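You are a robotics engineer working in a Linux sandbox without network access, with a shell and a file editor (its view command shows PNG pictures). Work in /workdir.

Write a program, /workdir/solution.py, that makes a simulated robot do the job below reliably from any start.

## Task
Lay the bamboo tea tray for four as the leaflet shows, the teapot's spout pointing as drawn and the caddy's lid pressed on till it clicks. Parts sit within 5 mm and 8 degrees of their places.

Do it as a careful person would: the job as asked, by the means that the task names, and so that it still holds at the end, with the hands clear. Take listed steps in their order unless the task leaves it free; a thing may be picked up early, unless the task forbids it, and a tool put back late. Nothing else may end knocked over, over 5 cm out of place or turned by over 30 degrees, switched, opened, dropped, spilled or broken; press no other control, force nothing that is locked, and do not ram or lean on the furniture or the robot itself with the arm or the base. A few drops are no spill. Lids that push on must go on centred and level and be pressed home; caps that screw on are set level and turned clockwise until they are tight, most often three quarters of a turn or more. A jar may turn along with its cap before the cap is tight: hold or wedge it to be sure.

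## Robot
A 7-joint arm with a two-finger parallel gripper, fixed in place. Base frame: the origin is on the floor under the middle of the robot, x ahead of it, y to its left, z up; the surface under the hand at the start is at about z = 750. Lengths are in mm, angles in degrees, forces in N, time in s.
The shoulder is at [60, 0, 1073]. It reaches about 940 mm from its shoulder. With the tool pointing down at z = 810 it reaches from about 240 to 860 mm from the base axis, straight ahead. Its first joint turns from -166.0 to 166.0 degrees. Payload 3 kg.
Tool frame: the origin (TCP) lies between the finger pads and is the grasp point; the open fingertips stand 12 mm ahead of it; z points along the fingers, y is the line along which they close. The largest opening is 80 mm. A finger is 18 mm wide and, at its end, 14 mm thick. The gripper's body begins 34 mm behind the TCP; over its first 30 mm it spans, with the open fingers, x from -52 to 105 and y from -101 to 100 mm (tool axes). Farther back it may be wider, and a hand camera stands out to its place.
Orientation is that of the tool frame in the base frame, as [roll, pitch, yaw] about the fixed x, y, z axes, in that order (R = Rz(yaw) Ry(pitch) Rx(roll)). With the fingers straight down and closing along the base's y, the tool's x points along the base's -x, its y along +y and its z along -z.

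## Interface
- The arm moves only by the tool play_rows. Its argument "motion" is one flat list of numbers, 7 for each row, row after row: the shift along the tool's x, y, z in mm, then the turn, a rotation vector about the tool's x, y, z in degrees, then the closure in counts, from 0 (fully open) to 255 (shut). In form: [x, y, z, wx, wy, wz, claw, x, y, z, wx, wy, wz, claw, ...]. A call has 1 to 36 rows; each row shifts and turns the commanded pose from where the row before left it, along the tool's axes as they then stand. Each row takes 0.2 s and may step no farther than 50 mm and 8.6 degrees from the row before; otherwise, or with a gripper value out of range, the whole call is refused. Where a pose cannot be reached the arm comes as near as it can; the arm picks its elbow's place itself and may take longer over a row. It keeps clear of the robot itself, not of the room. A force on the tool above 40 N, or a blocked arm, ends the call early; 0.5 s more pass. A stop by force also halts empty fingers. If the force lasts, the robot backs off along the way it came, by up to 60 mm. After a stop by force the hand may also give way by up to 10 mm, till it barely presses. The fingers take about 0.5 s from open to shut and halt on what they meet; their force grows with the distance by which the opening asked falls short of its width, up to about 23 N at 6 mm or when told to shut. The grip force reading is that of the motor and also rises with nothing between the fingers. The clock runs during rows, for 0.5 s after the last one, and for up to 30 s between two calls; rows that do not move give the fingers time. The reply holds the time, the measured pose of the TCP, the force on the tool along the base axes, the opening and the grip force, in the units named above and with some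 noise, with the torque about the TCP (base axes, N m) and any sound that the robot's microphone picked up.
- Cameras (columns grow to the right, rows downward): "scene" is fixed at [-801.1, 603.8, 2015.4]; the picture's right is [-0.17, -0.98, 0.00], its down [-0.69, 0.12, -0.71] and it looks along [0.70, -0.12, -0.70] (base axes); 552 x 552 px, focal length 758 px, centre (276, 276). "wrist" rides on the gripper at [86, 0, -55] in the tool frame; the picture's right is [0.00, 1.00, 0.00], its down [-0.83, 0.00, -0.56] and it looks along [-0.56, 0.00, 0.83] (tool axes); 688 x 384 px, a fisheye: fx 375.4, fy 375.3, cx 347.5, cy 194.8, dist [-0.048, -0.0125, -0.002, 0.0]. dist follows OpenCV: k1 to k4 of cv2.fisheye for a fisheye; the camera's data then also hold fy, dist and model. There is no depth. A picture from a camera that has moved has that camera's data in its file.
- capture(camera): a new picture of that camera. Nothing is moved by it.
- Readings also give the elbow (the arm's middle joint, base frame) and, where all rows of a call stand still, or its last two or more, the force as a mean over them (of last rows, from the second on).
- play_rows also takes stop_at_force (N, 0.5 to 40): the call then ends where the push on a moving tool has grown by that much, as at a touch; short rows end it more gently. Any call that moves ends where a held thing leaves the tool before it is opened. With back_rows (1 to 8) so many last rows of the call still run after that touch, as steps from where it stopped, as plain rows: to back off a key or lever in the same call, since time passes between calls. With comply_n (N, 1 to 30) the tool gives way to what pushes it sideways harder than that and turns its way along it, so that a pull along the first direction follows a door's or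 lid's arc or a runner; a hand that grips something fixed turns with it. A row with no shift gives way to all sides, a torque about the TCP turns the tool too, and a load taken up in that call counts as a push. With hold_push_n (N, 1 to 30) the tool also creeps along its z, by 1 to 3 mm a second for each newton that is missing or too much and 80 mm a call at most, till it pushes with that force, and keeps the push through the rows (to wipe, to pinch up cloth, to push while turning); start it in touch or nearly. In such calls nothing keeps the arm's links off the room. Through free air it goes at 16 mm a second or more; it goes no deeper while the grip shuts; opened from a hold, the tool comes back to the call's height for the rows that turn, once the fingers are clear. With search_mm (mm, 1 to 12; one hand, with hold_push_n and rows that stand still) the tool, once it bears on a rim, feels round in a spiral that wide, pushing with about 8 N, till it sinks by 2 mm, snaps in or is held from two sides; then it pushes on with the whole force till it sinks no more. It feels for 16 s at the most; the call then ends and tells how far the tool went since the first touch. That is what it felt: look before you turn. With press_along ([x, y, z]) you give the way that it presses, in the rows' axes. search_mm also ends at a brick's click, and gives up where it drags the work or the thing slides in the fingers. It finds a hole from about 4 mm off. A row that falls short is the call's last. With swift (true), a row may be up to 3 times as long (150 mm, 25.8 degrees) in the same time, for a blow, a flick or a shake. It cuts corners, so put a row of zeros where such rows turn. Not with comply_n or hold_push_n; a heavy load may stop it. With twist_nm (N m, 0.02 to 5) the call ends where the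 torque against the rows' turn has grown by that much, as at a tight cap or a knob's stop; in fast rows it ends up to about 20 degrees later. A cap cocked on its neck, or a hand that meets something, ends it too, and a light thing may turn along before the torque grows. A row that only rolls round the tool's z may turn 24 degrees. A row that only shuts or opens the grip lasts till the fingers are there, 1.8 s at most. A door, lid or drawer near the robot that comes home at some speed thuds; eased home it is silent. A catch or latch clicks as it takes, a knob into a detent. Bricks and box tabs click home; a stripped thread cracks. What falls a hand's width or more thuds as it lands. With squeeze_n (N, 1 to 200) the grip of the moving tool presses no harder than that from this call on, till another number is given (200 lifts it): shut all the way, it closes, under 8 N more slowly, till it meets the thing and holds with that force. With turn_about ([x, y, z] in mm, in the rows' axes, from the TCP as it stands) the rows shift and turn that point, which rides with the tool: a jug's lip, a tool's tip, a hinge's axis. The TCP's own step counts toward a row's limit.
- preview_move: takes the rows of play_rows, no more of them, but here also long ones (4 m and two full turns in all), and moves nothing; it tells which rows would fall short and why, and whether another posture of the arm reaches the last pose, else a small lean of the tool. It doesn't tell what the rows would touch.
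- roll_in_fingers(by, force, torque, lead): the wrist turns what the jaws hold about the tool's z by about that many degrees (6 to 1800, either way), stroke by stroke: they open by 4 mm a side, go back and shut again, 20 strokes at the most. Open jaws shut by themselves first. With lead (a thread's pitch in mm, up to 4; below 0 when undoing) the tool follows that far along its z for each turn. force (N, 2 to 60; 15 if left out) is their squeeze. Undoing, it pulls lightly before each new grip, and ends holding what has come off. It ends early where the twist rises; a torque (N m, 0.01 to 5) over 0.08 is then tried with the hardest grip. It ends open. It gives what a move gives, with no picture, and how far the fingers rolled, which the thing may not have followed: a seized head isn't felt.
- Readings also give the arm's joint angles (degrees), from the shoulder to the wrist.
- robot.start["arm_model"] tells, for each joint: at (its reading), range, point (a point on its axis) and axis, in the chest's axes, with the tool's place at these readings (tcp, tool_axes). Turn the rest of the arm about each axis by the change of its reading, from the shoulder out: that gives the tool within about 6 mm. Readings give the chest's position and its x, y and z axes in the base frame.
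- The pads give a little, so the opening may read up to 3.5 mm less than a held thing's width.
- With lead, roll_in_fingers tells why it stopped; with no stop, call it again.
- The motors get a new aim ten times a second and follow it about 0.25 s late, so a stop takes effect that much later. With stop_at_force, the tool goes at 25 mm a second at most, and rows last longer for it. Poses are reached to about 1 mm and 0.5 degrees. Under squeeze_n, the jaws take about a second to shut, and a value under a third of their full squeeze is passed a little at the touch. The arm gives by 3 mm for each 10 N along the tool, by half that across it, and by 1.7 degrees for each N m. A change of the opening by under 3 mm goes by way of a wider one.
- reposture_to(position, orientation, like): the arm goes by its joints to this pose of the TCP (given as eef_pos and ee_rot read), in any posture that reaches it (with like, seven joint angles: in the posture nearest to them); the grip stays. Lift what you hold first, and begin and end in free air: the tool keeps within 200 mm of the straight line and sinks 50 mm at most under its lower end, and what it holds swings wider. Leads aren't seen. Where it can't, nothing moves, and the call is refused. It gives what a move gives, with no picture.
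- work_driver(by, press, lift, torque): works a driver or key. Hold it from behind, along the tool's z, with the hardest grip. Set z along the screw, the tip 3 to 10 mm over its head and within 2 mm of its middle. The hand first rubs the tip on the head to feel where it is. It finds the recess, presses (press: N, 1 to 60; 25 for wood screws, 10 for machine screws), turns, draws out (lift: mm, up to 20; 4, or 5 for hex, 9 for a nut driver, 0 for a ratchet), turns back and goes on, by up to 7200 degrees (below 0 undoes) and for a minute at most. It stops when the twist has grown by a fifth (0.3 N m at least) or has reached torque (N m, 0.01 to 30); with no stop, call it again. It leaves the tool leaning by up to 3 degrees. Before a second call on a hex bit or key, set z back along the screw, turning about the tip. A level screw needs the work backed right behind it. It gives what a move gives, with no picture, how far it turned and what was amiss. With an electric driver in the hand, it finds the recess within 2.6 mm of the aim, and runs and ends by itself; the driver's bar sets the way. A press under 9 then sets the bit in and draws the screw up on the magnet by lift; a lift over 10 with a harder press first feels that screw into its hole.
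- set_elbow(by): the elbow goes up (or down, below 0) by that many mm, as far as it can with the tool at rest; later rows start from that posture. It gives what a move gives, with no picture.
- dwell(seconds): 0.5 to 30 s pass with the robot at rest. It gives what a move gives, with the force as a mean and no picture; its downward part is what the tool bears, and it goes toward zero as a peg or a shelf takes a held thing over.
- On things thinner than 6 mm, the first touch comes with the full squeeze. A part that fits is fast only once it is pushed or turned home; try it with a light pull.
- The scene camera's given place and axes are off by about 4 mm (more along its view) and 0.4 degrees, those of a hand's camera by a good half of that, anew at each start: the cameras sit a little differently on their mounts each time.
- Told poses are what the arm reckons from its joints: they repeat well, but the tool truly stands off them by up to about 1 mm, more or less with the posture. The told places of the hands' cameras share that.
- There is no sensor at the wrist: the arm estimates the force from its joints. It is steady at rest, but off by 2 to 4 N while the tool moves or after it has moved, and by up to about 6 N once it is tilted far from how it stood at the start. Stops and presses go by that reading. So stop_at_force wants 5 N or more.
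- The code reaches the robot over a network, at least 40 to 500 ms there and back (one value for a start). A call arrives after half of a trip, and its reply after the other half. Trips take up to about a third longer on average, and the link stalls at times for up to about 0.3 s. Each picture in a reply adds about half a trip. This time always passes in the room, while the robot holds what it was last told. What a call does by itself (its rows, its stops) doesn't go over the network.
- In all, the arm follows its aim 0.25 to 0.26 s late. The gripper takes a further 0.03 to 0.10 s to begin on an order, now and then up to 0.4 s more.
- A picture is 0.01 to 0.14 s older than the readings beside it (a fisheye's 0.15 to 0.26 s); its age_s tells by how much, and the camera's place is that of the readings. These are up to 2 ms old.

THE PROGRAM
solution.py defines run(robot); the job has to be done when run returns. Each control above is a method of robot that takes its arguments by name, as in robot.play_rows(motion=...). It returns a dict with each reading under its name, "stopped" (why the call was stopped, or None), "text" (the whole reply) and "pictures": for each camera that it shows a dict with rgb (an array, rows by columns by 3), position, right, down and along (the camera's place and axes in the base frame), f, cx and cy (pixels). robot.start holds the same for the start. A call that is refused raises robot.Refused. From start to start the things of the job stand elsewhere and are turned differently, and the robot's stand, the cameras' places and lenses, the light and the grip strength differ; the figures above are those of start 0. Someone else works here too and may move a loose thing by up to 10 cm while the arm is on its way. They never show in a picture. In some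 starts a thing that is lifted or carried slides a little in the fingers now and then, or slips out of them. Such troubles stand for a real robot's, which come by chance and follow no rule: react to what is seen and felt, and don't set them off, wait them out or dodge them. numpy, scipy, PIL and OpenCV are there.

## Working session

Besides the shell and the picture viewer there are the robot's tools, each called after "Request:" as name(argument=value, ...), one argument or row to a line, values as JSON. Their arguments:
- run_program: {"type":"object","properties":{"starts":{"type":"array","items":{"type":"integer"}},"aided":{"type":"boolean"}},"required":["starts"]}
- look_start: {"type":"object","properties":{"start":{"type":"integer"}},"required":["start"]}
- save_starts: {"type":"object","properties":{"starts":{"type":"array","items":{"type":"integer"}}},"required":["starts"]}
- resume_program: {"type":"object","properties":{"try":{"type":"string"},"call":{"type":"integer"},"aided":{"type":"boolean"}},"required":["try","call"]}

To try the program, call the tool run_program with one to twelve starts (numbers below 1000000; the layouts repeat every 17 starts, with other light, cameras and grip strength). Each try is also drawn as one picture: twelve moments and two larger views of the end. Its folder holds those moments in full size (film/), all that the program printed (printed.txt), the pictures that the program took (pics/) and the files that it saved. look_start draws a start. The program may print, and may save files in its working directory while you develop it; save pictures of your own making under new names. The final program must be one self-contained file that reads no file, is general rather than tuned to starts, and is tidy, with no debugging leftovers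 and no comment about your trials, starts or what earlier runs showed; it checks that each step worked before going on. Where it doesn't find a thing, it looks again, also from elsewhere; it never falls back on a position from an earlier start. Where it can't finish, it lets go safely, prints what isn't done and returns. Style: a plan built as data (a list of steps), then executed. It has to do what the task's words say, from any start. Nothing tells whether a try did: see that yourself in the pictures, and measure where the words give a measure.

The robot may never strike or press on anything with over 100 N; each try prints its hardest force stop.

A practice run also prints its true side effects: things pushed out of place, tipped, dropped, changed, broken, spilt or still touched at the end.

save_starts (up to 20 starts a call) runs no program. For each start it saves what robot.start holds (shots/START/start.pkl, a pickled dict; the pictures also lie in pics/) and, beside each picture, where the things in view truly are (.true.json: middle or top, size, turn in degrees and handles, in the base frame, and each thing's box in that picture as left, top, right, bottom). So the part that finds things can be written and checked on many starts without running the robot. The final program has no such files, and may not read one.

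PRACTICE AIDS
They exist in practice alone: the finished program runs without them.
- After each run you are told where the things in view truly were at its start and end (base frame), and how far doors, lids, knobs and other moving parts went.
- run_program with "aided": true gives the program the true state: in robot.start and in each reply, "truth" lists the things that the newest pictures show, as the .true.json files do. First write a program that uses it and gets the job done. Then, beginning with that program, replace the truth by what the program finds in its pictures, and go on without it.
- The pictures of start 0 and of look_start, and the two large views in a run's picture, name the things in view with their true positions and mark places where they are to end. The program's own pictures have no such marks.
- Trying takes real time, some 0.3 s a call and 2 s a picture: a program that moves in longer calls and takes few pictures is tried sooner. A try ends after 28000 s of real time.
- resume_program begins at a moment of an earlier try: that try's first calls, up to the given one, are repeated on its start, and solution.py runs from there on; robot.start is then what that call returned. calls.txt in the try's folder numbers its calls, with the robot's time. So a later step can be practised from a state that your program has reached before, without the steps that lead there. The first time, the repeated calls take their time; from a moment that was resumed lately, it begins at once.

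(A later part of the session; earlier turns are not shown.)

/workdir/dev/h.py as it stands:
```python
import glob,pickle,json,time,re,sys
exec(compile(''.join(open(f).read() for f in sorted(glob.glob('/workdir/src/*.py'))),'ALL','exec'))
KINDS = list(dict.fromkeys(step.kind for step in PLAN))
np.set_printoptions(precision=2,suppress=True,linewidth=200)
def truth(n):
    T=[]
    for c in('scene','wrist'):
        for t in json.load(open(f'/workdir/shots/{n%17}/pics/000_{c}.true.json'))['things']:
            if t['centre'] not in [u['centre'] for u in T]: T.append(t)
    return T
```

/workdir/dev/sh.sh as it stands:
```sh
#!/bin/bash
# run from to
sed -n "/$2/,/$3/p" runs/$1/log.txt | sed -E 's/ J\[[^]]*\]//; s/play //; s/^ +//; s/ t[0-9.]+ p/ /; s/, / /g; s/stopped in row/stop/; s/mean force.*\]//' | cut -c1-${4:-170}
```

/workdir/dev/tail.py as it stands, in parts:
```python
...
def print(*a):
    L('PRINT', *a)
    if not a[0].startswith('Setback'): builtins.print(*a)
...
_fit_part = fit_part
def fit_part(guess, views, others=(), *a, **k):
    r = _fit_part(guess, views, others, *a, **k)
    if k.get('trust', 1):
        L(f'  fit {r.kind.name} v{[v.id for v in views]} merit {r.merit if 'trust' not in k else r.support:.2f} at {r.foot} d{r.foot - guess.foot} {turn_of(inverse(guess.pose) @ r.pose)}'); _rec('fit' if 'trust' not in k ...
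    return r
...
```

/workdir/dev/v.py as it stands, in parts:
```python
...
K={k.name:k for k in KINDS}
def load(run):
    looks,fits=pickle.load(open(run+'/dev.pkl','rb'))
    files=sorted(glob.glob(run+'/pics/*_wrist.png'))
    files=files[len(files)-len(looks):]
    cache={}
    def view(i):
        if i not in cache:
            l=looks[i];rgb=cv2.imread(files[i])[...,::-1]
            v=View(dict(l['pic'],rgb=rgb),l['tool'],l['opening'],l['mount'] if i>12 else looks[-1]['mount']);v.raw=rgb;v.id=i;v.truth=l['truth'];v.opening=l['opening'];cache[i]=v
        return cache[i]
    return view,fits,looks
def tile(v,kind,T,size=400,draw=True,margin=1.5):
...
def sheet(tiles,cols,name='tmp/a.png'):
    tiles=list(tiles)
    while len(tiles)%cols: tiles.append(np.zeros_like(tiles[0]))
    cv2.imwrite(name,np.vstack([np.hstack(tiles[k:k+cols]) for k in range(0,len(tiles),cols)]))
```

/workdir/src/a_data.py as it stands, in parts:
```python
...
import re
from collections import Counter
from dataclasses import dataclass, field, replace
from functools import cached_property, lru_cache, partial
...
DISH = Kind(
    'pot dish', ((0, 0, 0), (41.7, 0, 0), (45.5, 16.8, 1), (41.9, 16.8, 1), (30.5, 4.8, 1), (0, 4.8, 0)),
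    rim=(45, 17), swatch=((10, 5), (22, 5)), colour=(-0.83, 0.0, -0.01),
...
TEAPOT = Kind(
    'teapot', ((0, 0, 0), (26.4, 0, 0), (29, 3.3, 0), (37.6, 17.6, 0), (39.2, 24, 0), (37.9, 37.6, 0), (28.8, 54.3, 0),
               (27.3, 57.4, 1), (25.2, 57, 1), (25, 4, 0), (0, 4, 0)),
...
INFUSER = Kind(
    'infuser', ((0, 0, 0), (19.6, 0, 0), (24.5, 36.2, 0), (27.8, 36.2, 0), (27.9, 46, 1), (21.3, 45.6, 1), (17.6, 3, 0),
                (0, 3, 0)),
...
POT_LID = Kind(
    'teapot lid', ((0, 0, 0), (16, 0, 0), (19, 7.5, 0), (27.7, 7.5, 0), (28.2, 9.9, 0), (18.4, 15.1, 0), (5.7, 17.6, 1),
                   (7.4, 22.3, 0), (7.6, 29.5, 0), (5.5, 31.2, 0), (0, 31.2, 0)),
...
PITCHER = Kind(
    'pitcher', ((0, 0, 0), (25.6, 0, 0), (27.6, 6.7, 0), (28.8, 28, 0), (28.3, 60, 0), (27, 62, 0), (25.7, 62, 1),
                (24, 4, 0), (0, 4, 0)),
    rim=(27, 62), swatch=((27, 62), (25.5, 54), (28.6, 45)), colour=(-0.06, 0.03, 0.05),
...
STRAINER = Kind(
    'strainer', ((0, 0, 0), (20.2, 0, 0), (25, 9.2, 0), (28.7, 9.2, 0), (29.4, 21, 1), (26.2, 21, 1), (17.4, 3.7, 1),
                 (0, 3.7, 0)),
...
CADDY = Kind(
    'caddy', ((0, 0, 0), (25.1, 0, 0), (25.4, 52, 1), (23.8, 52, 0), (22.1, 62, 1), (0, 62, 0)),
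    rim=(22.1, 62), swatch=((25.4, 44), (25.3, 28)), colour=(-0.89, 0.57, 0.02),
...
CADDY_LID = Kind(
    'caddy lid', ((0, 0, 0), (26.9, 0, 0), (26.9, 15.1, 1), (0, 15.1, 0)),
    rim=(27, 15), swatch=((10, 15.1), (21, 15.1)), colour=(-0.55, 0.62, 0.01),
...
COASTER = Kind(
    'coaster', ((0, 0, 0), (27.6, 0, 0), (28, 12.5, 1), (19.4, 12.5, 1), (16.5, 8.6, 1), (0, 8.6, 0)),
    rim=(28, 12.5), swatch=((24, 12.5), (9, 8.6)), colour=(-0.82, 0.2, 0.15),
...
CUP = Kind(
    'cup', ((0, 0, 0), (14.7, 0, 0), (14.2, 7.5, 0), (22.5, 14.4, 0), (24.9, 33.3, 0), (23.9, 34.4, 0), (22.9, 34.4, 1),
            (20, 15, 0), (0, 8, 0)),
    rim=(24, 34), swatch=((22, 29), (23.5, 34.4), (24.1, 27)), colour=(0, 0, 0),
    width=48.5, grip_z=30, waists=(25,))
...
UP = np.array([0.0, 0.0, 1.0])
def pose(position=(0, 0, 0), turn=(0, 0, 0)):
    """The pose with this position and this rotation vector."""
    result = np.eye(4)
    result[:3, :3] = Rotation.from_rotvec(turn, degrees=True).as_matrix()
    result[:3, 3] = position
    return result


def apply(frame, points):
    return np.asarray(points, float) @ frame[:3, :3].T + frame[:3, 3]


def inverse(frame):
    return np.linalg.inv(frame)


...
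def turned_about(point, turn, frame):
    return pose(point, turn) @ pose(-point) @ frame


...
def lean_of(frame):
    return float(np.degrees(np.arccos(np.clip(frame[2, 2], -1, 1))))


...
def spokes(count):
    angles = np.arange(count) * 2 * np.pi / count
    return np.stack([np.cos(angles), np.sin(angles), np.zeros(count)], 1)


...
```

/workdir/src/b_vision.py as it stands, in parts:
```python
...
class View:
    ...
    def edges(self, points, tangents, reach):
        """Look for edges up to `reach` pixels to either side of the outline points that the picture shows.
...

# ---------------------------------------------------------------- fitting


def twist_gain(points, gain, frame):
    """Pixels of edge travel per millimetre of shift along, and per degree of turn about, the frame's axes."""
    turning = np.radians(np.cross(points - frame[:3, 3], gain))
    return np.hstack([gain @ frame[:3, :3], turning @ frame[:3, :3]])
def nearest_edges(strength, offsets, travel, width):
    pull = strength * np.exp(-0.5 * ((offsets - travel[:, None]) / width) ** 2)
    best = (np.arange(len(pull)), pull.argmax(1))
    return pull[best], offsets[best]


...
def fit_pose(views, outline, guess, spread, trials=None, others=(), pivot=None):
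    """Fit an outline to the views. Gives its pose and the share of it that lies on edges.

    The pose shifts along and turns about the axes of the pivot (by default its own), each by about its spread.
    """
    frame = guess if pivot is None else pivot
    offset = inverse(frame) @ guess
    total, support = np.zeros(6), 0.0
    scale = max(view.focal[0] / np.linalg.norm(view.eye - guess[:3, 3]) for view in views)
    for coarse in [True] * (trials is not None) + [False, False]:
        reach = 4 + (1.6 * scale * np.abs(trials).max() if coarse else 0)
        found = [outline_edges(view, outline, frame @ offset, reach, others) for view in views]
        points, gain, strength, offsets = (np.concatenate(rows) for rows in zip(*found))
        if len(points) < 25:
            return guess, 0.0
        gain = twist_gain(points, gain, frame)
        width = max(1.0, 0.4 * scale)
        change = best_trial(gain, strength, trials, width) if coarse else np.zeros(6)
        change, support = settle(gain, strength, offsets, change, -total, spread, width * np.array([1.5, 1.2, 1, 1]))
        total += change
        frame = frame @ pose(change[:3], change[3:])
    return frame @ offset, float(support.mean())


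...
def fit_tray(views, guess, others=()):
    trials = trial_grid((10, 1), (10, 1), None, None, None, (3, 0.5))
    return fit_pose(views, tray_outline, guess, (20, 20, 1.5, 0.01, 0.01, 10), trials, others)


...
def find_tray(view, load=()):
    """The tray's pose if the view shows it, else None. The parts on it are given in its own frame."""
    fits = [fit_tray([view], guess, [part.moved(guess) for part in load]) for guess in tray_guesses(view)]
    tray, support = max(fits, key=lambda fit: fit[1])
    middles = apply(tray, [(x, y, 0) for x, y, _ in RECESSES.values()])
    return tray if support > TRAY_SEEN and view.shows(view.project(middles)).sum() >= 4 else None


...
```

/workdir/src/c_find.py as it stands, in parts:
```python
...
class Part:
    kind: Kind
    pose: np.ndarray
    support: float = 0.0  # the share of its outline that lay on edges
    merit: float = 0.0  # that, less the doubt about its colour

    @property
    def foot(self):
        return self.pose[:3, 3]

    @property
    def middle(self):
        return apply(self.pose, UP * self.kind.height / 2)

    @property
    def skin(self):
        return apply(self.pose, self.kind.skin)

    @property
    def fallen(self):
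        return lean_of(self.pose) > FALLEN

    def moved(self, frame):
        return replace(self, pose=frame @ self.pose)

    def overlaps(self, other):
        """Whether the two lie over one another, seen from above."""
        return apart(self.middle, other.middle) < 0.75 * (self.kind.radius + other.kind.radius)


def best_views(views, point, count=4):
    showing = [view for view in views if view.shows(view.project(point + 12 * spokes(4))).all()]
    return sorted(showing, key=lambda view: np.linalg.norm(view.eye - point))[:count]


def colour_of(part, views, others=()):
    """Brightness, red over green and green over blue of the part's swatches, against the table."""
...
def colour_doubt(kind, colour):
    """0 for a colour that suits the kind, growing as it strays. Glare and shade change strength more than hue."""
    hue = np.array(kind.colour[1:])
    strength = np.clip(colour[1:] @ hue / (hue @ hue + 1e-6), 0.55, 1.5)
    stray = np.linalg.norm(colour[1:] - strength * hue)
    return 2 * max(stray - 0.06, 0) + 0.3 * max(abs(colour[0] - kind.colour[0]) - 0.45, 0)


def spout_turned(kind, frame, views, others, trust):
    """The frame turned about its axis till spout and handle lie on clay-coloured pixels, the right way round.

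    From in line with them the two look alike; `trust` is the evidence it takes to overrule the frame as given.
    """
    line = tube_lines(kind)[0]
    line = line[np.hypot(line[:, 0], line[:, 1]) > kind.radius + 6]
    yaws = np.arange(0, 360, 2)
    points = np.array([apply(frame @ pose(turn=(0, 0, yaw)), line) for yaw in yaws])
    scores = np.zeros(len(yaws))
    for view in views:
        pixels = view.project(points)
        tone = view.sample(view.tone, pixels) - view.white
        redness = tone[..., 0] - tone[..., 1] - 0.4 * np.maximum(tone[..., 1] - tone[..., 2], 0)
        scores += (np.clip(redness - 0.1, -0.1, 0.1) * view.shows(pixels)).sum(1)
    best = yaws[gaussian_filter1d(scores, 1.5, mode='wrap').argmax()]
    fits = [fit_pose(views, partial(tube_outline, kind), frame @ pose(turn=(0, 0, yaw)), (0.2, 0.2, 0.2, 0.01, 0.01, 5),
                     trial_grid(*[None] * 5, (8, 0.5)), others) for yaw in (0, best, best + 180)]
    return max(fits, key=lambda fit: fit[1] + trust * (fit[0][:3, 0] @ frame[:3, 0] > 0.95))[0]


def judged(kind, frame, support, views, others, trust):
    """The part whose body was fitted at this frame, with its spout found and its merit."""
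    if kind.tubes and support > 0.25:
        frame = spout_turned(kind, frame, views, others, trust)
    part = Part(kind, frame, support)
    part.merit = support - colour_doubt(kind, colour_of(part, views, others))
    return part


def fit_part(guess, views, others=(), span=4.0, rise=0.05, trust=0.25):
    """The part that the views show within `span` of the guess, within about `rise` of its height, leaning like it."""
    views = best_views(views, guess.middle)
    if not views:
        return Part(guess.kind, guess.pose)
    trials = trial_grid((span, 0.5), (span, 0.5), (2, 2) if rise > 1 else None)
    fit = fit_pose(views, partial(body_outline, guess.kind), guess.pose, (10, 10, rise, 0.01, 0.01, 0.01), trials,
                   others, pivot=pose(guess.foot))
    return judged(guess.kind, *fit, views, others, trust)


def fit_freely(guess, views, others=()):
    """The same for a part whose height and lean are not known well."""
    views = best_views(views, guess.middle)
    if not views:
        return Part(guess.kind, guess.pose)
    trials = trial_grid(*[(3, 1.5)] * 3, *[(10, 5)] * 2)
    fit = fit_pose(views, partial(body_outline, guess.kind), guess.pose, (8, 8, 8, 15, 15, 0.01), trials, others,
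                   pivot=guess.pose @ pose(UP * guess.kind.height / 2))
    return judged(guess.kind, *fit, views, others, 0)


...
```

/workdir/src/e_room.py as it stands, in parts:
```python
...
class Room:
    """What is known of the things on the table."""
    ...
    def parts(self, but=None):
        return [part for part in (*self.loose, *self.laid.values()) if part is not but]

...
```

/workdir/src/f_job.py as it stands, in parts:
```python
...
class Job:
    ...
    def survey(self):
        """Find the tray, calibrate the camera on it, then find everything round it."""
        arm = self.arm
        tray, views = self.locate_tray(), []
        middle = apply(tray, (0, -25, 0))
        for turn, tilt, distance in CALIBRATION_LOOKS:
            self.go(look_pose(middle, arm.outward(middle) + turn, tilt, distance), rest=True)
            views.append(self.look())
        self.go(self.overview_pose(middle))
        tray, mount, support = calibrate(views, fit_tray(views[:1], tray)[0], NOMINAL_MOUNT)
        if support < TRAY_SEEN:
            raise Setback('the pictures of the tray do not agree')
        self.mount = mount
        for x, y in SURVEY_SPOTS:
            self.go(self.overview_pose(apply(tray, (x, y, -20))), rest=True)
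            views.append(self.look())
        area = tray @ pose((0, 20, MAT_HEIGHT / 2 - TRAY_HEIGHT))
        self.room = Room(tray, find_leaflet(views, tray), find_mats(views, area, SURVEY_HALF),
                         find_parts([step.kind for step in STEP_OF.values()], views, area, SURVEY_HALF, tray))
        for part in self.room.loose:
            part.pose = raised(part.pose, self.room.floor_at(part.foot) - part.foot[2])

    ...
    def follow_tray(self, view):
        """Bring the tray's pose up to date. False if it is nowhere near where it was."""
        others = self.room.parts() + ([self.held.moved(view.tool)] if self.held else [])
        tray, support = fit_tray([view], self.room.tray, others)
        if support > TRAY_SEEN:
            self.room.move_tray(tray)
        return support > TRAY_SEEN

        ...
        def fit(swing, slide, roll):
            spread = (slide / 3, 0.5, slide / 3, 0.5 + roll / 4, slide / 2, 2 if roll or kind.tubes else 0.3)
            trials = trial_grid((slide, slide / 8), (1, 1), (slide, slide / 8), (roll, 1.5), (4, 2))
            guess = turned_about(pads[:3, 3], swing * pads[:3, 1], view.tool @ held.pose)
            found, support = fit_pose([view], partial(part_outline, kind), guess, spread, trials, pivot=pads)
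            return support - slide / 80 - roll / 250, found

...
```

```bash
cd /workdir && cat > tmp/s2.py <<'E'
exec(open('/workdir/dev/v.py').read())
T=[]
run='runs/011_start11';view,fits,looks=load(run);rooms=pickle.load(open(run+'/rooms.pkl','rb'))
ex=[r for r in rooms if r[0]=='examine'];print([(r[1],r[3]) for r in ex])
for r in [r for r in ex if r[3]=='caddy lid'][:4]:
    T+=[tile(view(r[1]+k),K[r[3]],r[4],230,False,1.3) for k in range(3)]
run='runs/011_start12';view,fits,looks=load(run);rooms=pickle.load(open(run+'/rooms.pkl','rb'))
ex=[r for r in rooms if r[0]=='examine'];print([(r[1],r[3]) for r in ex])
for r in ex[:2]:
    T+=[tile(view(r[1]+k),K[r[3]],r[4],230,False,1.5) for k in range(3)]
sheet(T,6)
sheet([cv2.resize(view(i).raw[...,::-1],None,fx=.66,fy=.66,interpolation=cv2.INTER_AREA) for i in (62,63,64,65,66,67)],3,'tmp/b.png')
E
python3 tmp/s2.py; bash dev/sh.sh 011_start12 'STEP pitcher' 'examined' 200 | head -32; grep -h 'out of reach' runs/011*/log.txt | sed -E 's/.* p\[/[/; s/F\[[^]]*\]//; s/out of reach, approached as far as the arm can: //' | cut -c1-200 | head -20
```

```text
[(24, 'teapot'), (38, 'infuser'), (44, 'infuser'), (60, 'caddy'), (68, 'caddy'), (74, 'caddy'), (90, 'caddy lid'), (96, 'caddy lid'), (102, 'caddy lid'), (108, 'caddy lid'), (114, 'caddy lid'), (120, 'caddy lid'), (126, 'caddy lid'), (132, 'caddy lid'), (138, 'caddy lid'), (152, 'coaster'), (195, 'white cup'), (211, 'caddy lid'), (217, 'caddy lid'), (223, 'caddy lid'), (229, 'caddy lid'), (235, 'caddy lid'), (246, 'caddy lid'), (252, 'caddy lid'), (258, 'caddy lid'), (264, 'caddy lid'), (270, 'caddy lid'), (276, 'caddy lid'), (282, 'caddy lid'), (290, 'caddy lid'), (303, 'caddy lid'), (316, 'caddy lid'), (358, 'caddy lid'), (364, 'caddy lid'), (370, 'caddy lid'), (376, 'caddy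 lid'), (382, 'caddy lid'), (388, 'caddy lid'), (396, 'caddy lid'), (407, 'caddy lid'), (413, 'caddy lid'), (421, 'caddy lid'), (432, 'caddy lid'), (438, 'caddy lid'), (444, 'caddy lid')]
[(25, 'teapot'), (31, 'teapot'), (44, 'caddy'), (47, 'caddy'), (59, 'caddy'), (67, 'pitcher'), (75, 'pitcher'), (81, 'pitcher'), (84, 'pitcher'), (87, 'pitcher'), (99, 'caddy'), (102, 'pitcher'), (105, 'coaster'), (127, 'coaster'), (187, 'green cup'), (201, 'white cup'), (207, 'white cup'), (219, 'caddy')]
STEP pitcher call 168 cpu 64
grip pitcher l0 tilt -35 gap 22.1 stretch 700 twist 164 after 0
#169 n22 [235.5 785.3 898.9] F[-1.9 -0.6 0.0] o80.1 g0.0 
fit pitcher v[62] merit 0.57 at [272.8 848.8 750. ] d[0.9 0.5 0. ] [ 0. -0. -0.]
#171 n7 [271.1 845.4 848.6] F[-2.7 -0.1 0.7] o80.1 g0.1 
fit pitcher v[63] merit 0.60 at [272.4 848.1 750. ] d[-0.4 -0.7 -0. ] [ 0. -0.  0.]
fit pitcher v[62 63] merit 0.55 at [272.7 848.5 750. ] d[0.2 0.4 0. ] [-0.  0.  0.]
#173 n2 [271.1 845.5 848.9] F[-2.9 0.8 0.1] o69.1 g0.0 
#174 n4 [270.6 845.7 832.0] F[-2.9 -0.2 1.7] o69.1 g0.1 
#175 n13 [270.5 845.7 800.9] F[-3.2 -0.6 2.8] o69.1 g0.2 
#176 n2 [270.5 845.7 801.3] F[-3.5 -0.3 2.2] o55.2 g32.2 
#177 n5 [270.9 846.0 813.4] F[-3.3 0.8 0.4] o55.2 g31.8 
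#178 n29 [500.6 503.7 853.7] F[1.7 0.8 2.5] o55.2 g32.2 
held v64 merit 0.61 foot d[-12.5   0.  -24.2] turn [ -0. -25.  -0.] o55.2
#180 n8 [501.1 501.7 854.0] F[3.1 0.7 2.2] o55.2 g31.9 out of reach approached as far as the arm can: row 2 (row 2: the arm is stretched; short by 5.0 mm and 4.0 degrees)
#181 n36 [474.6 472.5 836.7] F[4.7 0.6 3.5] o55.2 g32.2 
#182 n5 [473.8 470.9 835.8] F[3.8 1.0 5.4] o55.2 g31.6 stop 4: TOUCH
short 13.6 calls 3
#183 n17 [471.8 467.1 862.4] F[4.5 -2.4 2.5] o55.2 g31.7 
held v65 merit 0.76 foot d[ 0.2  0.  -0.3] turn [-0.  -0.2 -0. ] o55.2
TRAY moved False 65 [0. 0. 0.][ 0. -0. -0.]
PRINT Setback: the tray is not where it was.
park pitcher m0.76/0.47 [633. 250. 785.] l0 tilt -60 gap 14.7 twist 117
#185 n17 [635.1 248.0 815.1] F[2.5 -1.7 1.0] o55.2 g32.0 
held v66 merit 0.74 foot d[ 0.1 -0.  -0.3] turn [-0.  -0.2 -0. ] o55.2
park pitcher m0.74/0.47 [633. 250. 785.] l0 tilt -60 gap 13.9 twist 117
#187 n4 [635.4 249.0 812.2] F[3.9 -3.2 9.2] o55.2 g32.1 
#188 n17 [635.1 249.7 812.0] F[2.7 -2.1 3.5] o55.2 g32.2 stop 5: TOUCH
#189 n1 [634.1 249.4 812.3] F[3.2 -2.6 2.9] o55.2 g31.6 
#190 n2 [634.1 249.4 812.2] F[2.4 -3.3 2.6] o65.3 g0.0 
#191 n9 [634.0 249.2 852.7] F[3.4 -4.4 1.4] o65.3 g0.0 
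#192 n1 [634.2 248.4 873.7] F[1.7 -3.7 0.4] o65.3 g0.1 
[630.7, -345.5, 871.1]  o79.4 g0.1 J[-24  72 -11  32  -2 113 -20] row 16 (row 16: the arm is stretched; short by 7.0 mm and 5.0 degrees)
[540.7, 338.9, 852.1]  o80.1 g0.0 J[ 32  90  40   6 -37 140   4] row 2 (row 2: joint 4 at its end (1 is at the shoulder); short by 9.0 mm and 0.0 degrees)
[540.4, 337.8, 851.1]  o66.8 g0.0 J[ 32  91  53   6 -49 141   5] row 2 (row 2: joint 4 at its end (1 is at the shoulder); short by 8.0 mm and 0.0 degrees)
[539.2, 337.4, 849.0]  o66.8 g0.1 J[ 31  91  63   7 -59 141   5] row 3 (row 3: joint 4 at its end (1 is at the shoulder); short by 4.0 mm and 0.0 degrees)
[592.8, 335.2, 983.9]  o80.1 g0.0 J[ 17  80  88  23 -74 141  15] row 4 (row 4: the arm is stretched; short by 12.0 mm and 2.0 degrees)
[575.0, 323.9, 923.4]  o80.1 g0.1 J[ 30  69   2  32   4 131   6] row 11 (row 11: the arm is stretched; short by 10.0 mm and 2.0 degrees)
[366.7, 100.3, 863.0]  o80.1 g0.0 J[   0   -8   38  174 -119   51  -13] row 29 (row 29: joint 4 at its end (1 is at the shoulder); short by 12.0 mm and 6.0 degrees)
[384.5, 138.5, 911.1]  o80.1 g0.2 J[ -8 -22  36 169 -80  18 119] row 17 (row 17: the arm would meet the robot's body; short by 16.0 mm and 0.0 degrees)
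[385.1, 138.3, 910.5]  o80.1 g0.0 J[-10 -22  38 169 -80  18 119] row 1 (row 1: the arm would meet the robot's body; short by 6.0 mm and 0.0 degrees)
[385.1, 138.3, 910.5]  o68.9 g0.0 J[-10 -22  38 169 -80  18 119] row 1 (row 1: the arm would meet the robot's body; short by 3.0 mm and 0.0 degrees)
[563.1, -401.1, 862.2]  o80.1 g0.2 J[-34  78 -26  25  28 123   2] row 20 (row 20: the arm is stretched; short by 5.0 mm and 5.0 degrees)
[551.4, -399.7, 859.9]  o79.8 g0.1 J[-28  79 -33  25  21 124 -17] row 18 (row 18: the arm is stretched; short by 6.0 mm and 5.0 degrees)
[544.9, -405.7, 860.7]  o80.1 g0.1 J[-28  80 -39  25  28 125 -16] row 18 (row 18: the arm is stretched; short by 6.0 mm and 5.0 degrees)
[558.7, -403.4, 860.4]  o80.1 g0.1 J[-37  77 -16  26  21 122   8] row 21 (row 21: the arm is stretched; short by 3.0 mm and 3.0 degrees)
[564.4, -400.7, 862.7]  o80.1 g0.1 J[-33  78 -29  25  32 123   4] row 21 (row 21: the arm is stretched; short by 5.0 mm and 6.0 degrees)
[501.1, 501.7, 854.0]  o55.2 g31.9 J[ 56  80 -34  22  32 118  -3] row 2 (row 2: the arm is stretched; short by 5.0 mm and 4.0 degrees)
[502.9, 420.7, 965.6]  o79.9 g0.0 J[164 -69 -93  97 -63  94  35] row 9 (row 9: joint 1 at its end (1 is at the shoulder); short by 7.0 mm and 2.0 degrees)
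[503.6, 420.6, 965.5]  o79.9 g0.1 J[164 -70 -92  97 -64  95  36] row 2 (row 2: joint 1 at its end (1 is at the shoulder); short by 14.0 mm and 1.0 degrees)
[501.4, 421.4, 965.4]  o79.9 g0.1 J[164 -69 -92  97 -63  94  35] row 9 (row 9: joint 1 at its end (1 is at the shoulder); short by 7.0 mm and 2.0 degrees)
[501.6, 421.3, 965.7]  o79.9 g0.1 J[164 -69 -92  97 -63  94  35] row 2 (row 2: joint 1 at its end (1 is at the shoulder); short by 14.0 mm and 1.0 degrees)
```

View /workdir/tmp/a.png

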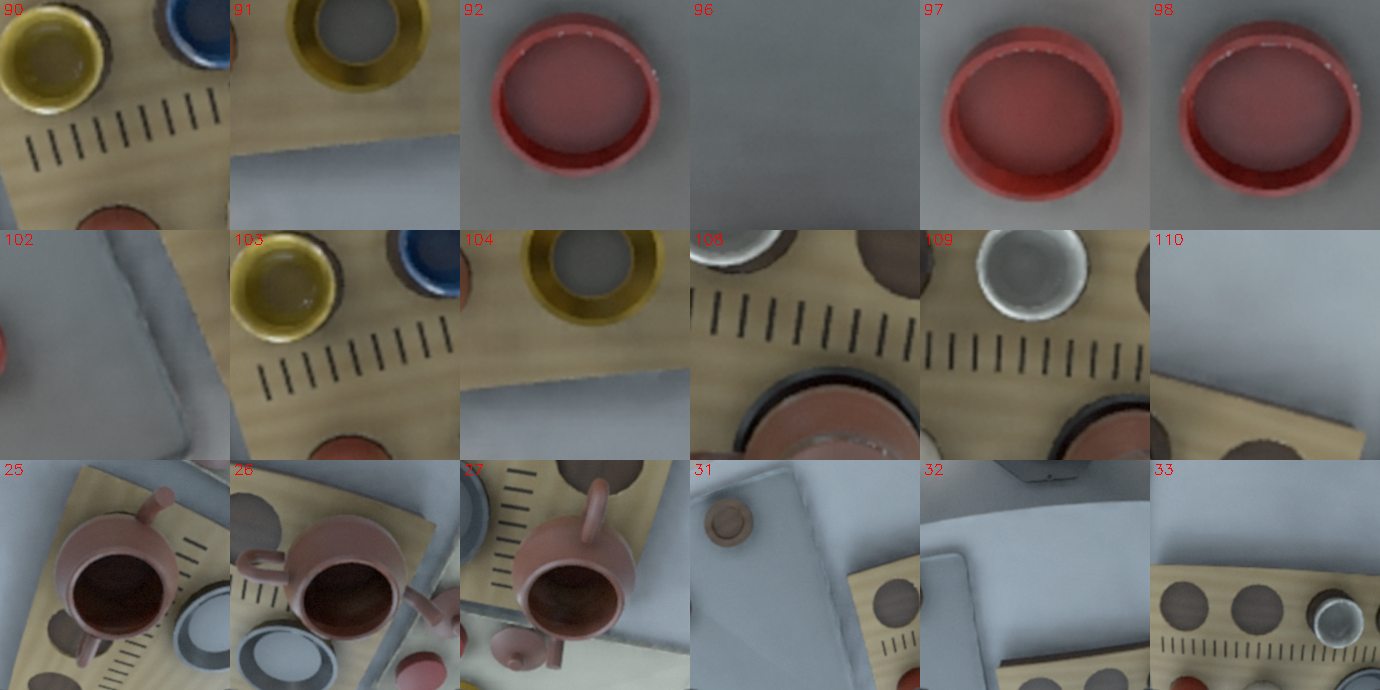

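View /workdir/tmp/b.png

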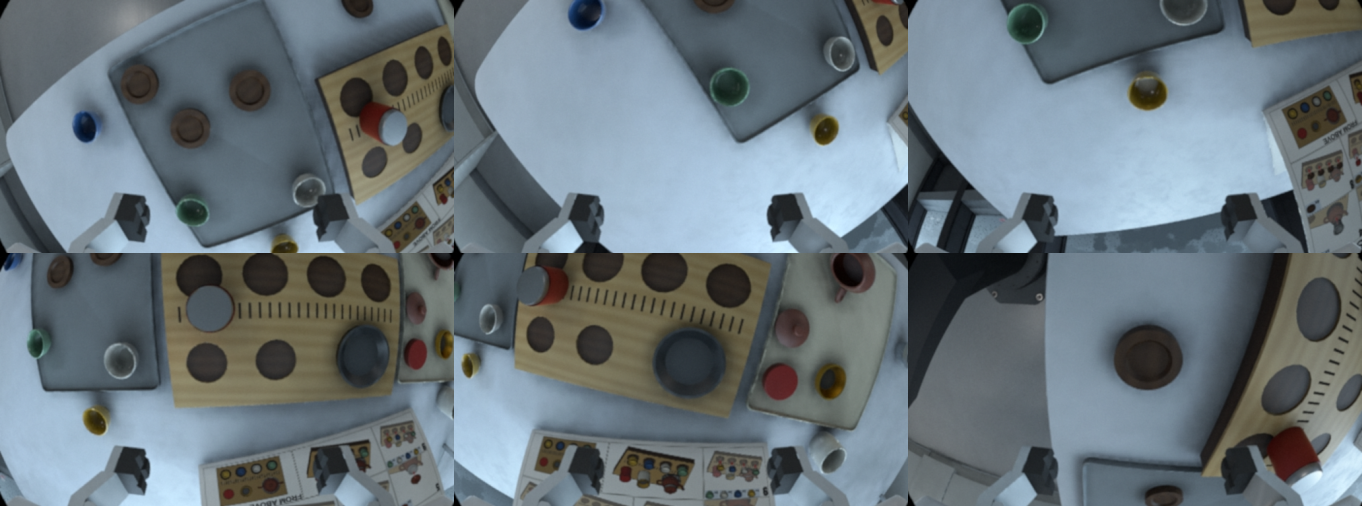

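```bash
cd /workdir && ls runs/011_start11/pics | grep -c wrist.png; ls runs/011_start11/pics | grep wrist.png | sort -n | sed -n '1,4p;60,63p;$p' | tr '\n' ' '; ls runs/011_start12/pics | grep -c wrist.png;  ls runs/011_start12/pics | grep wrist.png | sort -n | sed -n '1,4p;60,63p;$p' | tr '\n' ' '; python3 -c "
import pickle
for r in ('11','12'):
    l,f=pickle.load(open('/workdir/runs/011_start'+r+'/dev.pkl','rb'));print(len(l),[x['call'] for x in l[:4]])"; ls runs/011_start12/pics | grep wrist.png | sort -n | cut -d_ -f1 | tr '\n' ' ' | cut -c1-900
```

```text
490
000_wrist.png 001_wrist.png 003_wrist.png 006_wrist.png 235_wrist.png 237_wrist.png 240_wrist.png 242_wrist.png 1906_wrist.png 332
000_wrist.png 001_wrist.png 003_wrist.png 006_wrist.png 194_wrist.png 197_wrist.png 199_wrist.png 201_wrist.png 1016_wrist.png 489 [1, 3, 5, 7]
331 [1, 3, 5, 7]
000 001 003 006 008 011 013 017 020 022 025 027 030 032 035 037 045 048 058 061 063 080 082 084 087 089 092 094 097 099 102 112 122 124 126 129 131 145 148 150 152 154 157 159 161 163 166 168 170 172 175 177 179 181 183 186 188 190 192 194 197 199 201 203 205 213 219 221 231 233 235 237 239 241 244 246 248 250 253 255 257 259 261 264 266 268 270 272 274 277 279 281 283 285 287 289 291 294 296 298 301 303 305 308 310 312 315 317 319 321 323 330 339 341 343 350 359 361 363 370 378 380 383 387 389 391 393 395 397 399 401 404 406 413 421 423 427 430 432 434 436 440 444 446 448 450 452 457 461 463 465 467 469 473 477 479 481 483 485 490 494 496 498 500 502 506 510 512 515 517 519 523 527 529 531 533 535 539 543 546 548 550 552 556 558 571 573 575 577 580 582 584 586 593 601 603 605 621 623 625 627 629 631 633 635 637 639 646 655 657 659 661 663 670 678 680 682 684 686 694 702 704 706 708 710 
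```

```bash
cd /workdir && sed -i "s|files=sorted(glob.glob(run+'/pics/\*_wrist.png'))|files=sorted(glob.glob(run+'/pics/*_wrist.png'),key=lambda f:int(f.split('/')[-1].split('_')[0]))|" dev/v.py && python3 tmp/s2.py >/dev/null
```

```text
(no output)
```

View /workdir/tmp/a.png

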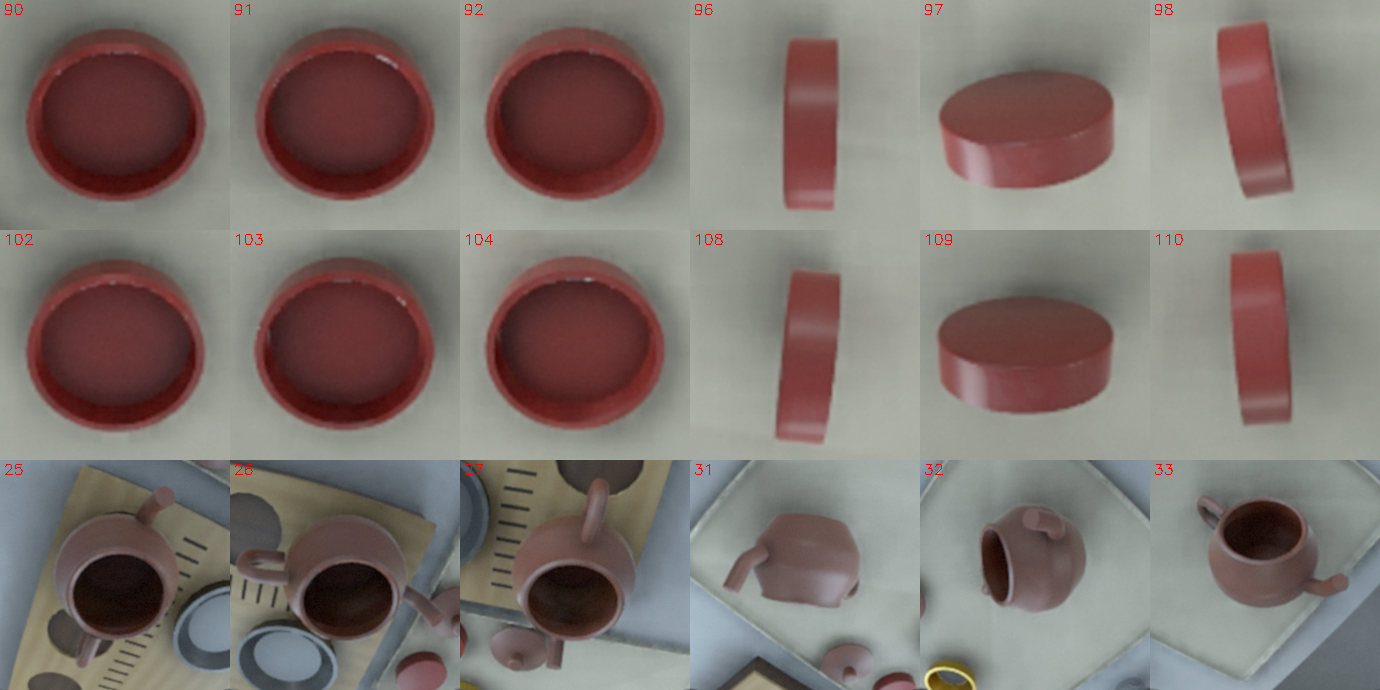

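View /workdir/tmp/b.png

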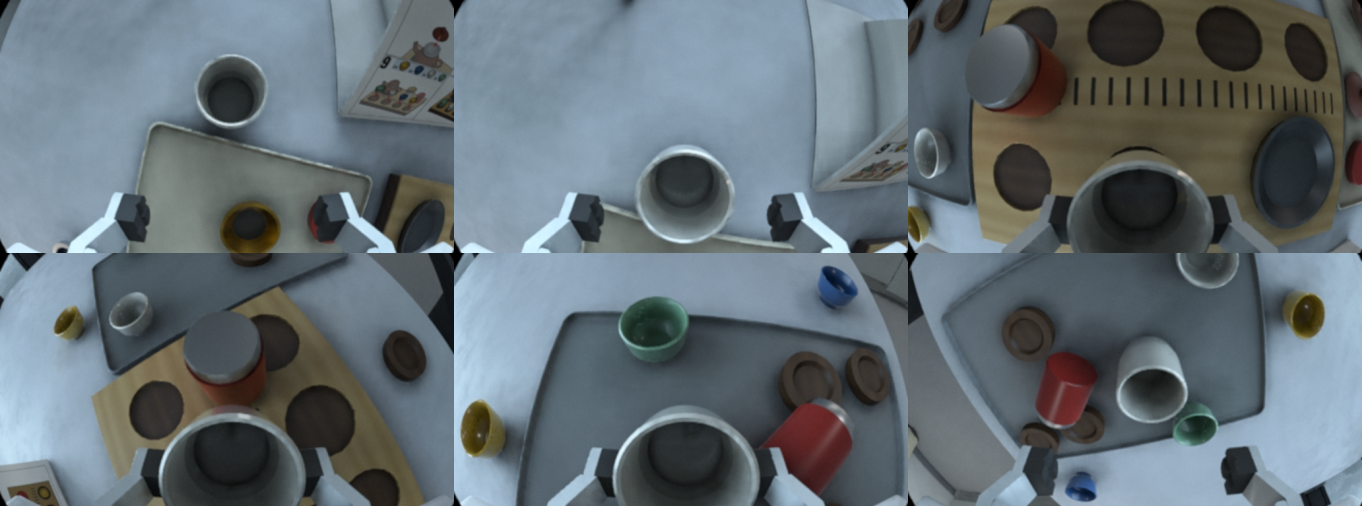

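```bash
cd /workdir && grep -h 'out of reach' runs/011_start12/log.txt | head -1 | cut -c100-400; cat > tmp/s3.py <<'E'
exec(open('/workdir/dev/v.py').read())
obs={}
for run in ['runs/009_start%d'%n for n in (20,21,24,25,27)]:
    view,fits,looks=load(run)
    for tag,name,g,f,ids,o in fits:
        n='cup' if 'cup' in name else name
        if n in('pitcher','cup','infuser','teapot') and len(ids)==2 and tag=='fit': obs.setdefault(n,[]).append((view(ids[0]),f))
        if n in('pitcher','cup','infuser','teapot') and len(ids)==2 and tag=='fit':
            obs[n]+=[(v,f) for v in best_views([view(i) for i in range(5,12)],f[:3,3],2)]
view,fits,looks=load('runs/011_start11')
for tag,name,g,f,ids,o in fits:
    if name=='caddy lid' and len(ids)==2 and lean_of(f)>170 and ids[0]<150: obs.setdefault(name,[]).extend((view(i),f) for i in range(ids[0]-3,ids[0]+1))
for n,O in obs.items():
    k=K.get(n,CUP);R=np.arange(8,30,1.);Z=np.arange(0,17,1.5) if n!='caddy lid' else np.arange(-1,16,1.);S=np.zeros((len(Z),len(R)));C=S.copy()
    if n=='caddy lid': R=np.arange(19,30,.5)
    for v,f in O:
        eye=apply(inverse(f),v.eye)
        for i,z in enumerate(Z):
            for j,r in enumerate(R):
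                p=spokes(40)*r+UP*z;t=np.cross(UP,spokes(40))
                h=0 if n=='caddy lid' else k.height
                m=p+(eye-p)*((h-z)/(eye[2]-z));ok=(np.hypot(m[:,0],m[:,1])<{'pitcher':24,'cup':21,'infuser':19.5,'teapot':23,'caddy lid':22}[n])|(n=='caddy lid' and z<2)
                if ok.sum()<3: continue
                _,g,s,o=v.edges(apply(f,p[ok]),t[ok]@f[:3,:3].T,3)
                if len(s): S[i,j]+=nearest_edges(s,o,np.zeros(len(s)),1.0)[0].sum();C[i,j]+=len(s)
    S/=C+50;pk=(S==maximum_filter(S,3))&(S>.15)
    print(n,len(O),sorted([(round(float(S[i,j]),2),float(R[j]),float(Z[i])) for i,j in zip(*np.nonzero(pk))])[::-1][:5])
E
python3 tmp/s3.py
```

```text
18  -3] out of reach, approached as far as the arm can: row 2 (row 2: the arm is stretched; short by 5.0 mm and 4.0 degrees)
teapot 15 [(0.24, 27.0, 1.5), (0.24, 26.0, 4.5), (0.2, 22.0, 12.0), (0.17, 22.0, 1.5), (0.17, 14.0, 16.5)]
infuser 21 [(0.23, 17.0, 4.5), (0.21, 19.0, 0.0)]
pitcher 15 [(0.41, 23.0, 4.5), (0.37, 24.0, 1.5), (0.32, 27.0, 16.5), (0.18, 21.0, 16.5), (0.17, 19.0, 0.0)]
cup 60 [(0.27, 13.0, 3.0), (0.27, 12.0, 6.0), (0.25, 28.0, 13.5), (0.25, 25.0, 16.5), (0.24, 20.0, 15.0)]
caddy lid 16 [(0.7, 27.5, 1.0), (0.62, 24.5, 0.0), (0.55, 24.0, 11.0), (0.34, 22.0, 15.0), (0.33, 20.5, 13.0)]
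```

```bash
cd /workdir && cat > dev/ed.py <<'E'
import glob
def sub(a,b):
    fs=[f for f in sorted(glob.glob('/workdir/src/*.py')) if a in open(f).read()]
    assert len(fs)==1 and open(fs[0]).read().count(a)==1,(len(fs),a)
    s=open(fs[0]).read();open(fs[0],'w').write(s.replace(a,b))
def between(a,b,new):
    fs=[f for f in sorted(glob.glob('/workdir/src/*.py')) if a in open(f).read()]
    assert len(fs)==1,(len(fs),a)
    s=open(fs[0]).read();i=s.index(a);j=s.index(b,i) if b else len(s);open(fs[0],'w').write(s[:i]+new+s[j:])
E
python3 - <<'E'
exec(open('/workdir/dev/ed.py').read())
sub("(25.7, 62, 1),\n                (24, 4, 0), (0, 4, 0)),","(25.7, 62, 1),\n                (25.7, 28, 0), (23.3, 3.7, 1), (0, 3.7, 0)),")
sub("((0, 0, 0), (26.9, 0, 0), (26.9, 15.1, 1), (0, 15.1, 0))","((0, 11.2, 0), (24, 11.2, 1), (24.4, 0, 1), (26.9, 0, 0), (26.9, 15.1, 1), (0, 15.1, 0))")
sub("(0, 0, 0), (27.6, 0, 0)","(0, 0, 0), (27.6, 0, 1)")
sub("(0, 0, 0), (25.1, 0, 0)","(0, 0, 0), (25.1, 0, 1)")
sub("(0, 0, 0), (20.2, 0, 0)","(0, 0, 0), (20.2, 0, 1)")
sub("(0, 0, 0), (25.6, 0, 0)","(0, 0, 0), (25.6, 0, 1)")
sub("(0, 0, 0), (19.6, 0, 0)","(0, 0, 0), (19.6, 0, 1)")
sub("(0, 0, 0), (26.4, 0, 0)","(0, 0, 0), (26.4, 0, 1)")
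sub("(0, 0, 0), (14.7, 0, 0)","(0, 0, 0), (14.7, 0, 1)")
sub("(0, 0, 0), (16, 0, 0)","(0, 0, 0), (16, 0, 1)")
sub("(0, 0, 0), (41.7, 0, 0)","(0, 0, 0), (41.7, 0, 1)")
sub("from collections import Counter\n","from collections import Counter, namedtuple\n")
sub('''# ---------------------------------------------------------------- fitting

''','''# ---------------------------------------------------------------- fitting

CHANCE = 0.17  # the share of any outline that lies on some edge
Fit = namedtuple('Fit', 'pose support count')  # the share of the outline's points that lie on edges, and their number

''')
sub('"""Fit an outline to the views. Gives its pose and the share of it that lies on edges.','"""Fit an outline to the views.')
sub("            return guess, 0.0\n","            return Fit(guess, 0.0, 0)\n")
sub("    return frame @ offset, float(support.mean())","    return Fit(frame @ offset, float(support.mean()), len(support))")
sub("    tray, support = max(fits, key=lambda fit: fit[1])","    tray, support, _ = max(fits, key=lambda fit: fit.support)")
sub("    merit: float = 0.0  # that, less the doubt about its colour\n","    merit: float = 0.0  # that, less the doubt about its colour\n    evidence: float = 0.0  # by how many points more than chance it lay on edges\n")
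sub('"""The frame turned about its axis till spout and handle lie','"""The fit, turned about its axis, in which spout and handle lie')
sub("    return max(fits, key=lambda fit: fit[1] + trust * (fit[0][:3, 0] @ frame[:3, 0] > 0.95))[0]","    return max(fits, key=lambda fit: fit.support + trust * (fit.pose[:3, 0] @ frame[:3, 0] > 0.95))")
between("def judged(","def fit_part(",'''def judged(kind, body, views, others, trust):
    """The part that has this fit of its body, with its spout found and its merit."""
    fits = [body]
    if kind.tubes and body.support > 0.25:
        fits.append(spout_turned(kind, body.pose, views, others, trust))
    part = Part(kind, fits[-1].pose, body.support)
    doubt = colour_doubt(kind, colour_of(part, views, others))
    part.merit = body.support - doubt
    part.evidence = sum(fit.count * (fit.support - doubt - CHANCE) for fit in fits)
    return part


''')
sub("judged(guess.kind, *fit, views, others, trust)","judged(guess.kind, fit, views, others, trust)")
sub("judged(guess.kind, *fit, views, others, 0)","judged(guess.kind, fit, views, others, 0)")
sub("fit_tray(views[:1], tray)[0]","fit_tray(views[:1], tray).pose")
sub("        tray, support = fit_tray([view], self.room.tray, others)","        tray, support, _ = fit_tray([view], self.room.tray, others)")
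E
cat >> dev/v.py <<'E'
def mkroom(s): return Room(s[0],s[1],s[2],[Part(K[n],p) for n,p in s[3]],{k:Part(K[n],p) for k,(n,p) in s[4].items()})
def PP(p): return 'None' if p is None else f'm{p.merit:.2f}/{p.support:.2f} e{p.evidence:.0f} {p.middle.round().astype(int)} l{lean_of(p.pose):.0f}'
E
cat > tmp/s4.py <<'E'
exec(open('/workdir/dev/v.py').read())
def flip(p): return replace(p,pose=turned_about(p.middle,180*p.pose[:3,0],p.pose))
import collections
res=collections.defaultdict(list)
for run in ['runs/009_start%d'%n for n in (19,20,21,22,24,25,26,27)]:
    view,fits,looks=load(run)
    for tag,name,g,f,ids,o in fits:
        if len(ids)==2 and tag=='fit' and looks[ids[1]]['tool'][2,3]<900:
            V=[view(i) for i in ids]+best_views([view(i) for i in range(5,12)],f[:3,3],1);O=[Part(K[n],p) for n,p in o]
            a=fit_freely(Part(K[name],f),V,O);b=fit_freely(flip(a),V,O)
            res[name].append((a.merit,a.merit-b.merit,a.evidence/max(b.evidence,1),lean_of(a.pose),a.foot[2]-f[2,3]))
for n,r in res.items():
    r=np.array(r);print(n,len(r),'merit',np.percentile(r[:,0],[0,50]),'dmerit',np.percentile(r[:,1],[0,50]),'eratio',np.percentile(r[:,2],[0,20,50]),'lean',np.percentile(r[:,3],[50,100]),'dz',np.percentile(r[:,4],[0,50,100]))
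for run,sel in (('runs/011_start11',(24,38,68,90,96,102,108,114,120,152,195)),('runs/011_start12',(25,31,99,102,105,127,187,201,207,219))):
    view,fits,looks=load(run)
    for r in pickle.load(open(run+'/rooms.pkl','rb')):
        if r[0]=='examine' and r[1] in sel:
            room=mkroom(r[2]);V=[view(r[1]+k) for k in range(3)];g=Part(K[r[3]],r[4])
            a=fit_freely(fit_freely(g,V,room.parts()),V,room.parts());b=fit_freely(flip(a),V,room.parts());c=fit_freely(Part(g.kind,pose(a.middle-UP*g.kind.height/2)),V,room.parts())
            print(r[1],r[3],PP(a),'|',PP(b),'|',PP(c))
E
python3 tmp/s4.py
```

```text
pot dish 10 merit [0.55 0.65] dmerit [0.09 0.13] eratio [2.4  2.48 2.61] lean [0.17 0.37] dz [-0.18  0.08  0.75]
teapot 9 merit [0.4  0.57] dmerit [-0.03  0.02] eratio [1.48 1.49 1.6 ] lean [0.62 1.21] dz [-0.17  0.34  0.78]
infuser 8 merit [0.38 0.56] dmerit [0.13 0.16] eratio [1.99 2.3  2.57] lean [0.63 1.51] dz [-0.6  -0.15  0.56]
teapot lid 8 merit [0.47 0.51] dmerit [0.18 0.26] eratio [2.35 2.78 4.3 ] lean [0.56 1.47] dz [-0.07  0.3   0.78]
caddy 8 merit [0.54 0.65] dmerit [0.55 0.63] eratio [177.22 209.94 232.53] lean [0.24 0.55] dz [-0.44  0.19  0.5 ]
pitcher 8 merit [0.55 0.57] dmerit [-0.02 -0.01] eratio [1.21 1.28 1.3 ] lean [0.31 1.02] dz [-0.34  0.16  0.58]
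caddy lid 8 merit [0.62 0.71] dmerit [0.26 0.31] eratio [1.1  1.3  1.34] lean [1.98 4.64] dz [-0.89  0.02  1.16]
coaster 29 merit [0.57 0.7 ] dmerit [-0.11 -0.03] eratio [1.83 2.   2.14] lean [0.2  0.54] dz [0.19 0.51 0.96]
green cup 7 merit [0.48 0.52] dmerit [0.19 0.27] eratio [2.7  3.07 4.95] lean [0.69 1.93] dz [-0.13  0.55  1.42]
white cup 7 merit [0.55 0.57] dmerit [0.28 0.33] eratio [3.75 4.39 5.1 ] lean [0.44 0.93] dz [-0.72  0.86  1.02]
blue cup 7 merit [0.41 0.55] dmerit [0.16 0.31] eratio [3.13 3.78 5.46] lean [1.   2.21] dz [-0.1  -0.03  0.74]
yellow cup 7 merit [0.47 0.58] dmerit [0.18 0.35] eratio [2.7  2.96 4.26] lean [0.56 2.76] dz [-0.45  0.78  1.26]
strainer 6 merit [0.59 0.64] dmerit [0.27 0.39] eratio [3.81 5.14 8.15] lean [0.69 2.98] dz [-0.7   0.43  1.93]
24 teapot m0.38/0.38 e84 [402 206 785] l165 | m0.32/0.32 e91 [402 206 786] l16 | m0.64/0.64 e379 [402 207 787] l8
38 infuser m0.51/0.63 e180 [569  83 847] l30 | m0.32/0.32 e39 [572  81 847] l159 | m0.20/0.20 e17 [569  81 846] l13
68 caddy m0.63/0.63 e175 [ 556 -317  779] l90 | m0.39/0.39 e91 [ 556 -316  780] l88 | m0.15/0.15 e-9 [ 554 -315  775] l3
90 caddy lid m0.72/0.73 e275 [400 246 762] l180 | m0.65/0.70 e134 [400 246 762] l2 | m0.65/0.70 e134 [400 246 762] l2
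96 caddy lid m0.69/0.69 e135 [425 284 782] l92 | m0.60/0.60 e148 [425 284 782] l87 | m0.15/0.15 e-5 [425 284 783] l4
102 caddy lid m0.66/0.71 e138 [402 324 762] l2 | m0.73/0.73 e277 [402 324 762] l180 | m0.66/0.71 e136 [402 324 762] l2
108 caddy lid m0.74/0.74 e131 [424 322 782] l91 | m0.59/0.59 e121 [424 322 782] l89 | m0.14/0.14 e-8 [421 320 783] l15
114 caddy lid m0.64/0.70 e133 [422 323 762] l3 | m0.72/0.73 e273 [422 323 762] l179 | m0.64/0.71 e133 [422 323 762] l3
120 caddy lid m0.68/0.68 e133 [421 329 782] l91 | m0.55/0.55 e133 [421 329 781] l89 | m0.14/0.14 e-8 [418 327 782] l14
152 coaster m0.45/0.45 e78 [459 107 781] l166 | m0.25/0.25 e50 [459 107 780] l13 | m0.26/0.26 e55 [460 107 777] l3
195 white cup m0.65/0.65 e190 [460  21 807] l8 | m0.24/0.24 e27 [463  19 811] l174 | m0.65/0.65 e191 [460  21 807] l8
25 teapot m0.50/0.50 e133 [315 521 807] l172 | m0.58/0.58 e296 [315 522 809] l5 | m0.47/0.47 e216 [315 521 809] l7
31 teapot m0.16/0.16 e-5 [115 577 815] l67 | m0.14/0.14 e-11 [117 575 817] l103 | m0.09/0.09 e-41 [116 574 816] l1
99 caddy m0.60/0.60 e183 [591 173 779] l90 | m0.36/0.36 e80 [591 176 779] l84 | m0.19/0.19 e9 [591 176 779] l11
102 pitcher m0.59/0.59 e230 [655 233 787] l0 | m0.56/0.56 e158 [655 233 785] l179 | m0.59/0.59 e230 [655 233 787] l0
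105 coaster m0.43/0.43 e72 [488 355 781] l168 | m0.25/0.25 e49 [488 355 780] l14 | m0.25/0.25 e53 [488 355 780] l10
127 coaster m0.67/0.67 e141 [500 146 761] l178 | m0.68/0.68 e322 [500 146 760] l0 | m0.68/0.68 e322 [500 146 760] l0
187 green cup m0.64/0.64 e182 [727 200 771] l1 | m0.15/0.23 e-8 [730 203 777] l162 | m0.64/0.64 e182 [727 200 771] l1
201 white cup m0.61/0.61 e169 [596 298 774] l64 | m0.27/0.27 e34 [598 295 774] l121 | m0.20/0.20 e11 [597 295 774] l10
207 white cup m0.60/0.60 e165 [719 224 772] l1 | m0.22/0.24 e19 [719 224 772] l174 | m0.60/0.60 e165 [719 224 772] l1
219 caddy m0.66/0.66 e229 [606 193 785] l0 | m-0.16/0.40 e-116 [607 193 781] l175 | m0.66/0.66 e229 [606 193 785] l0
```

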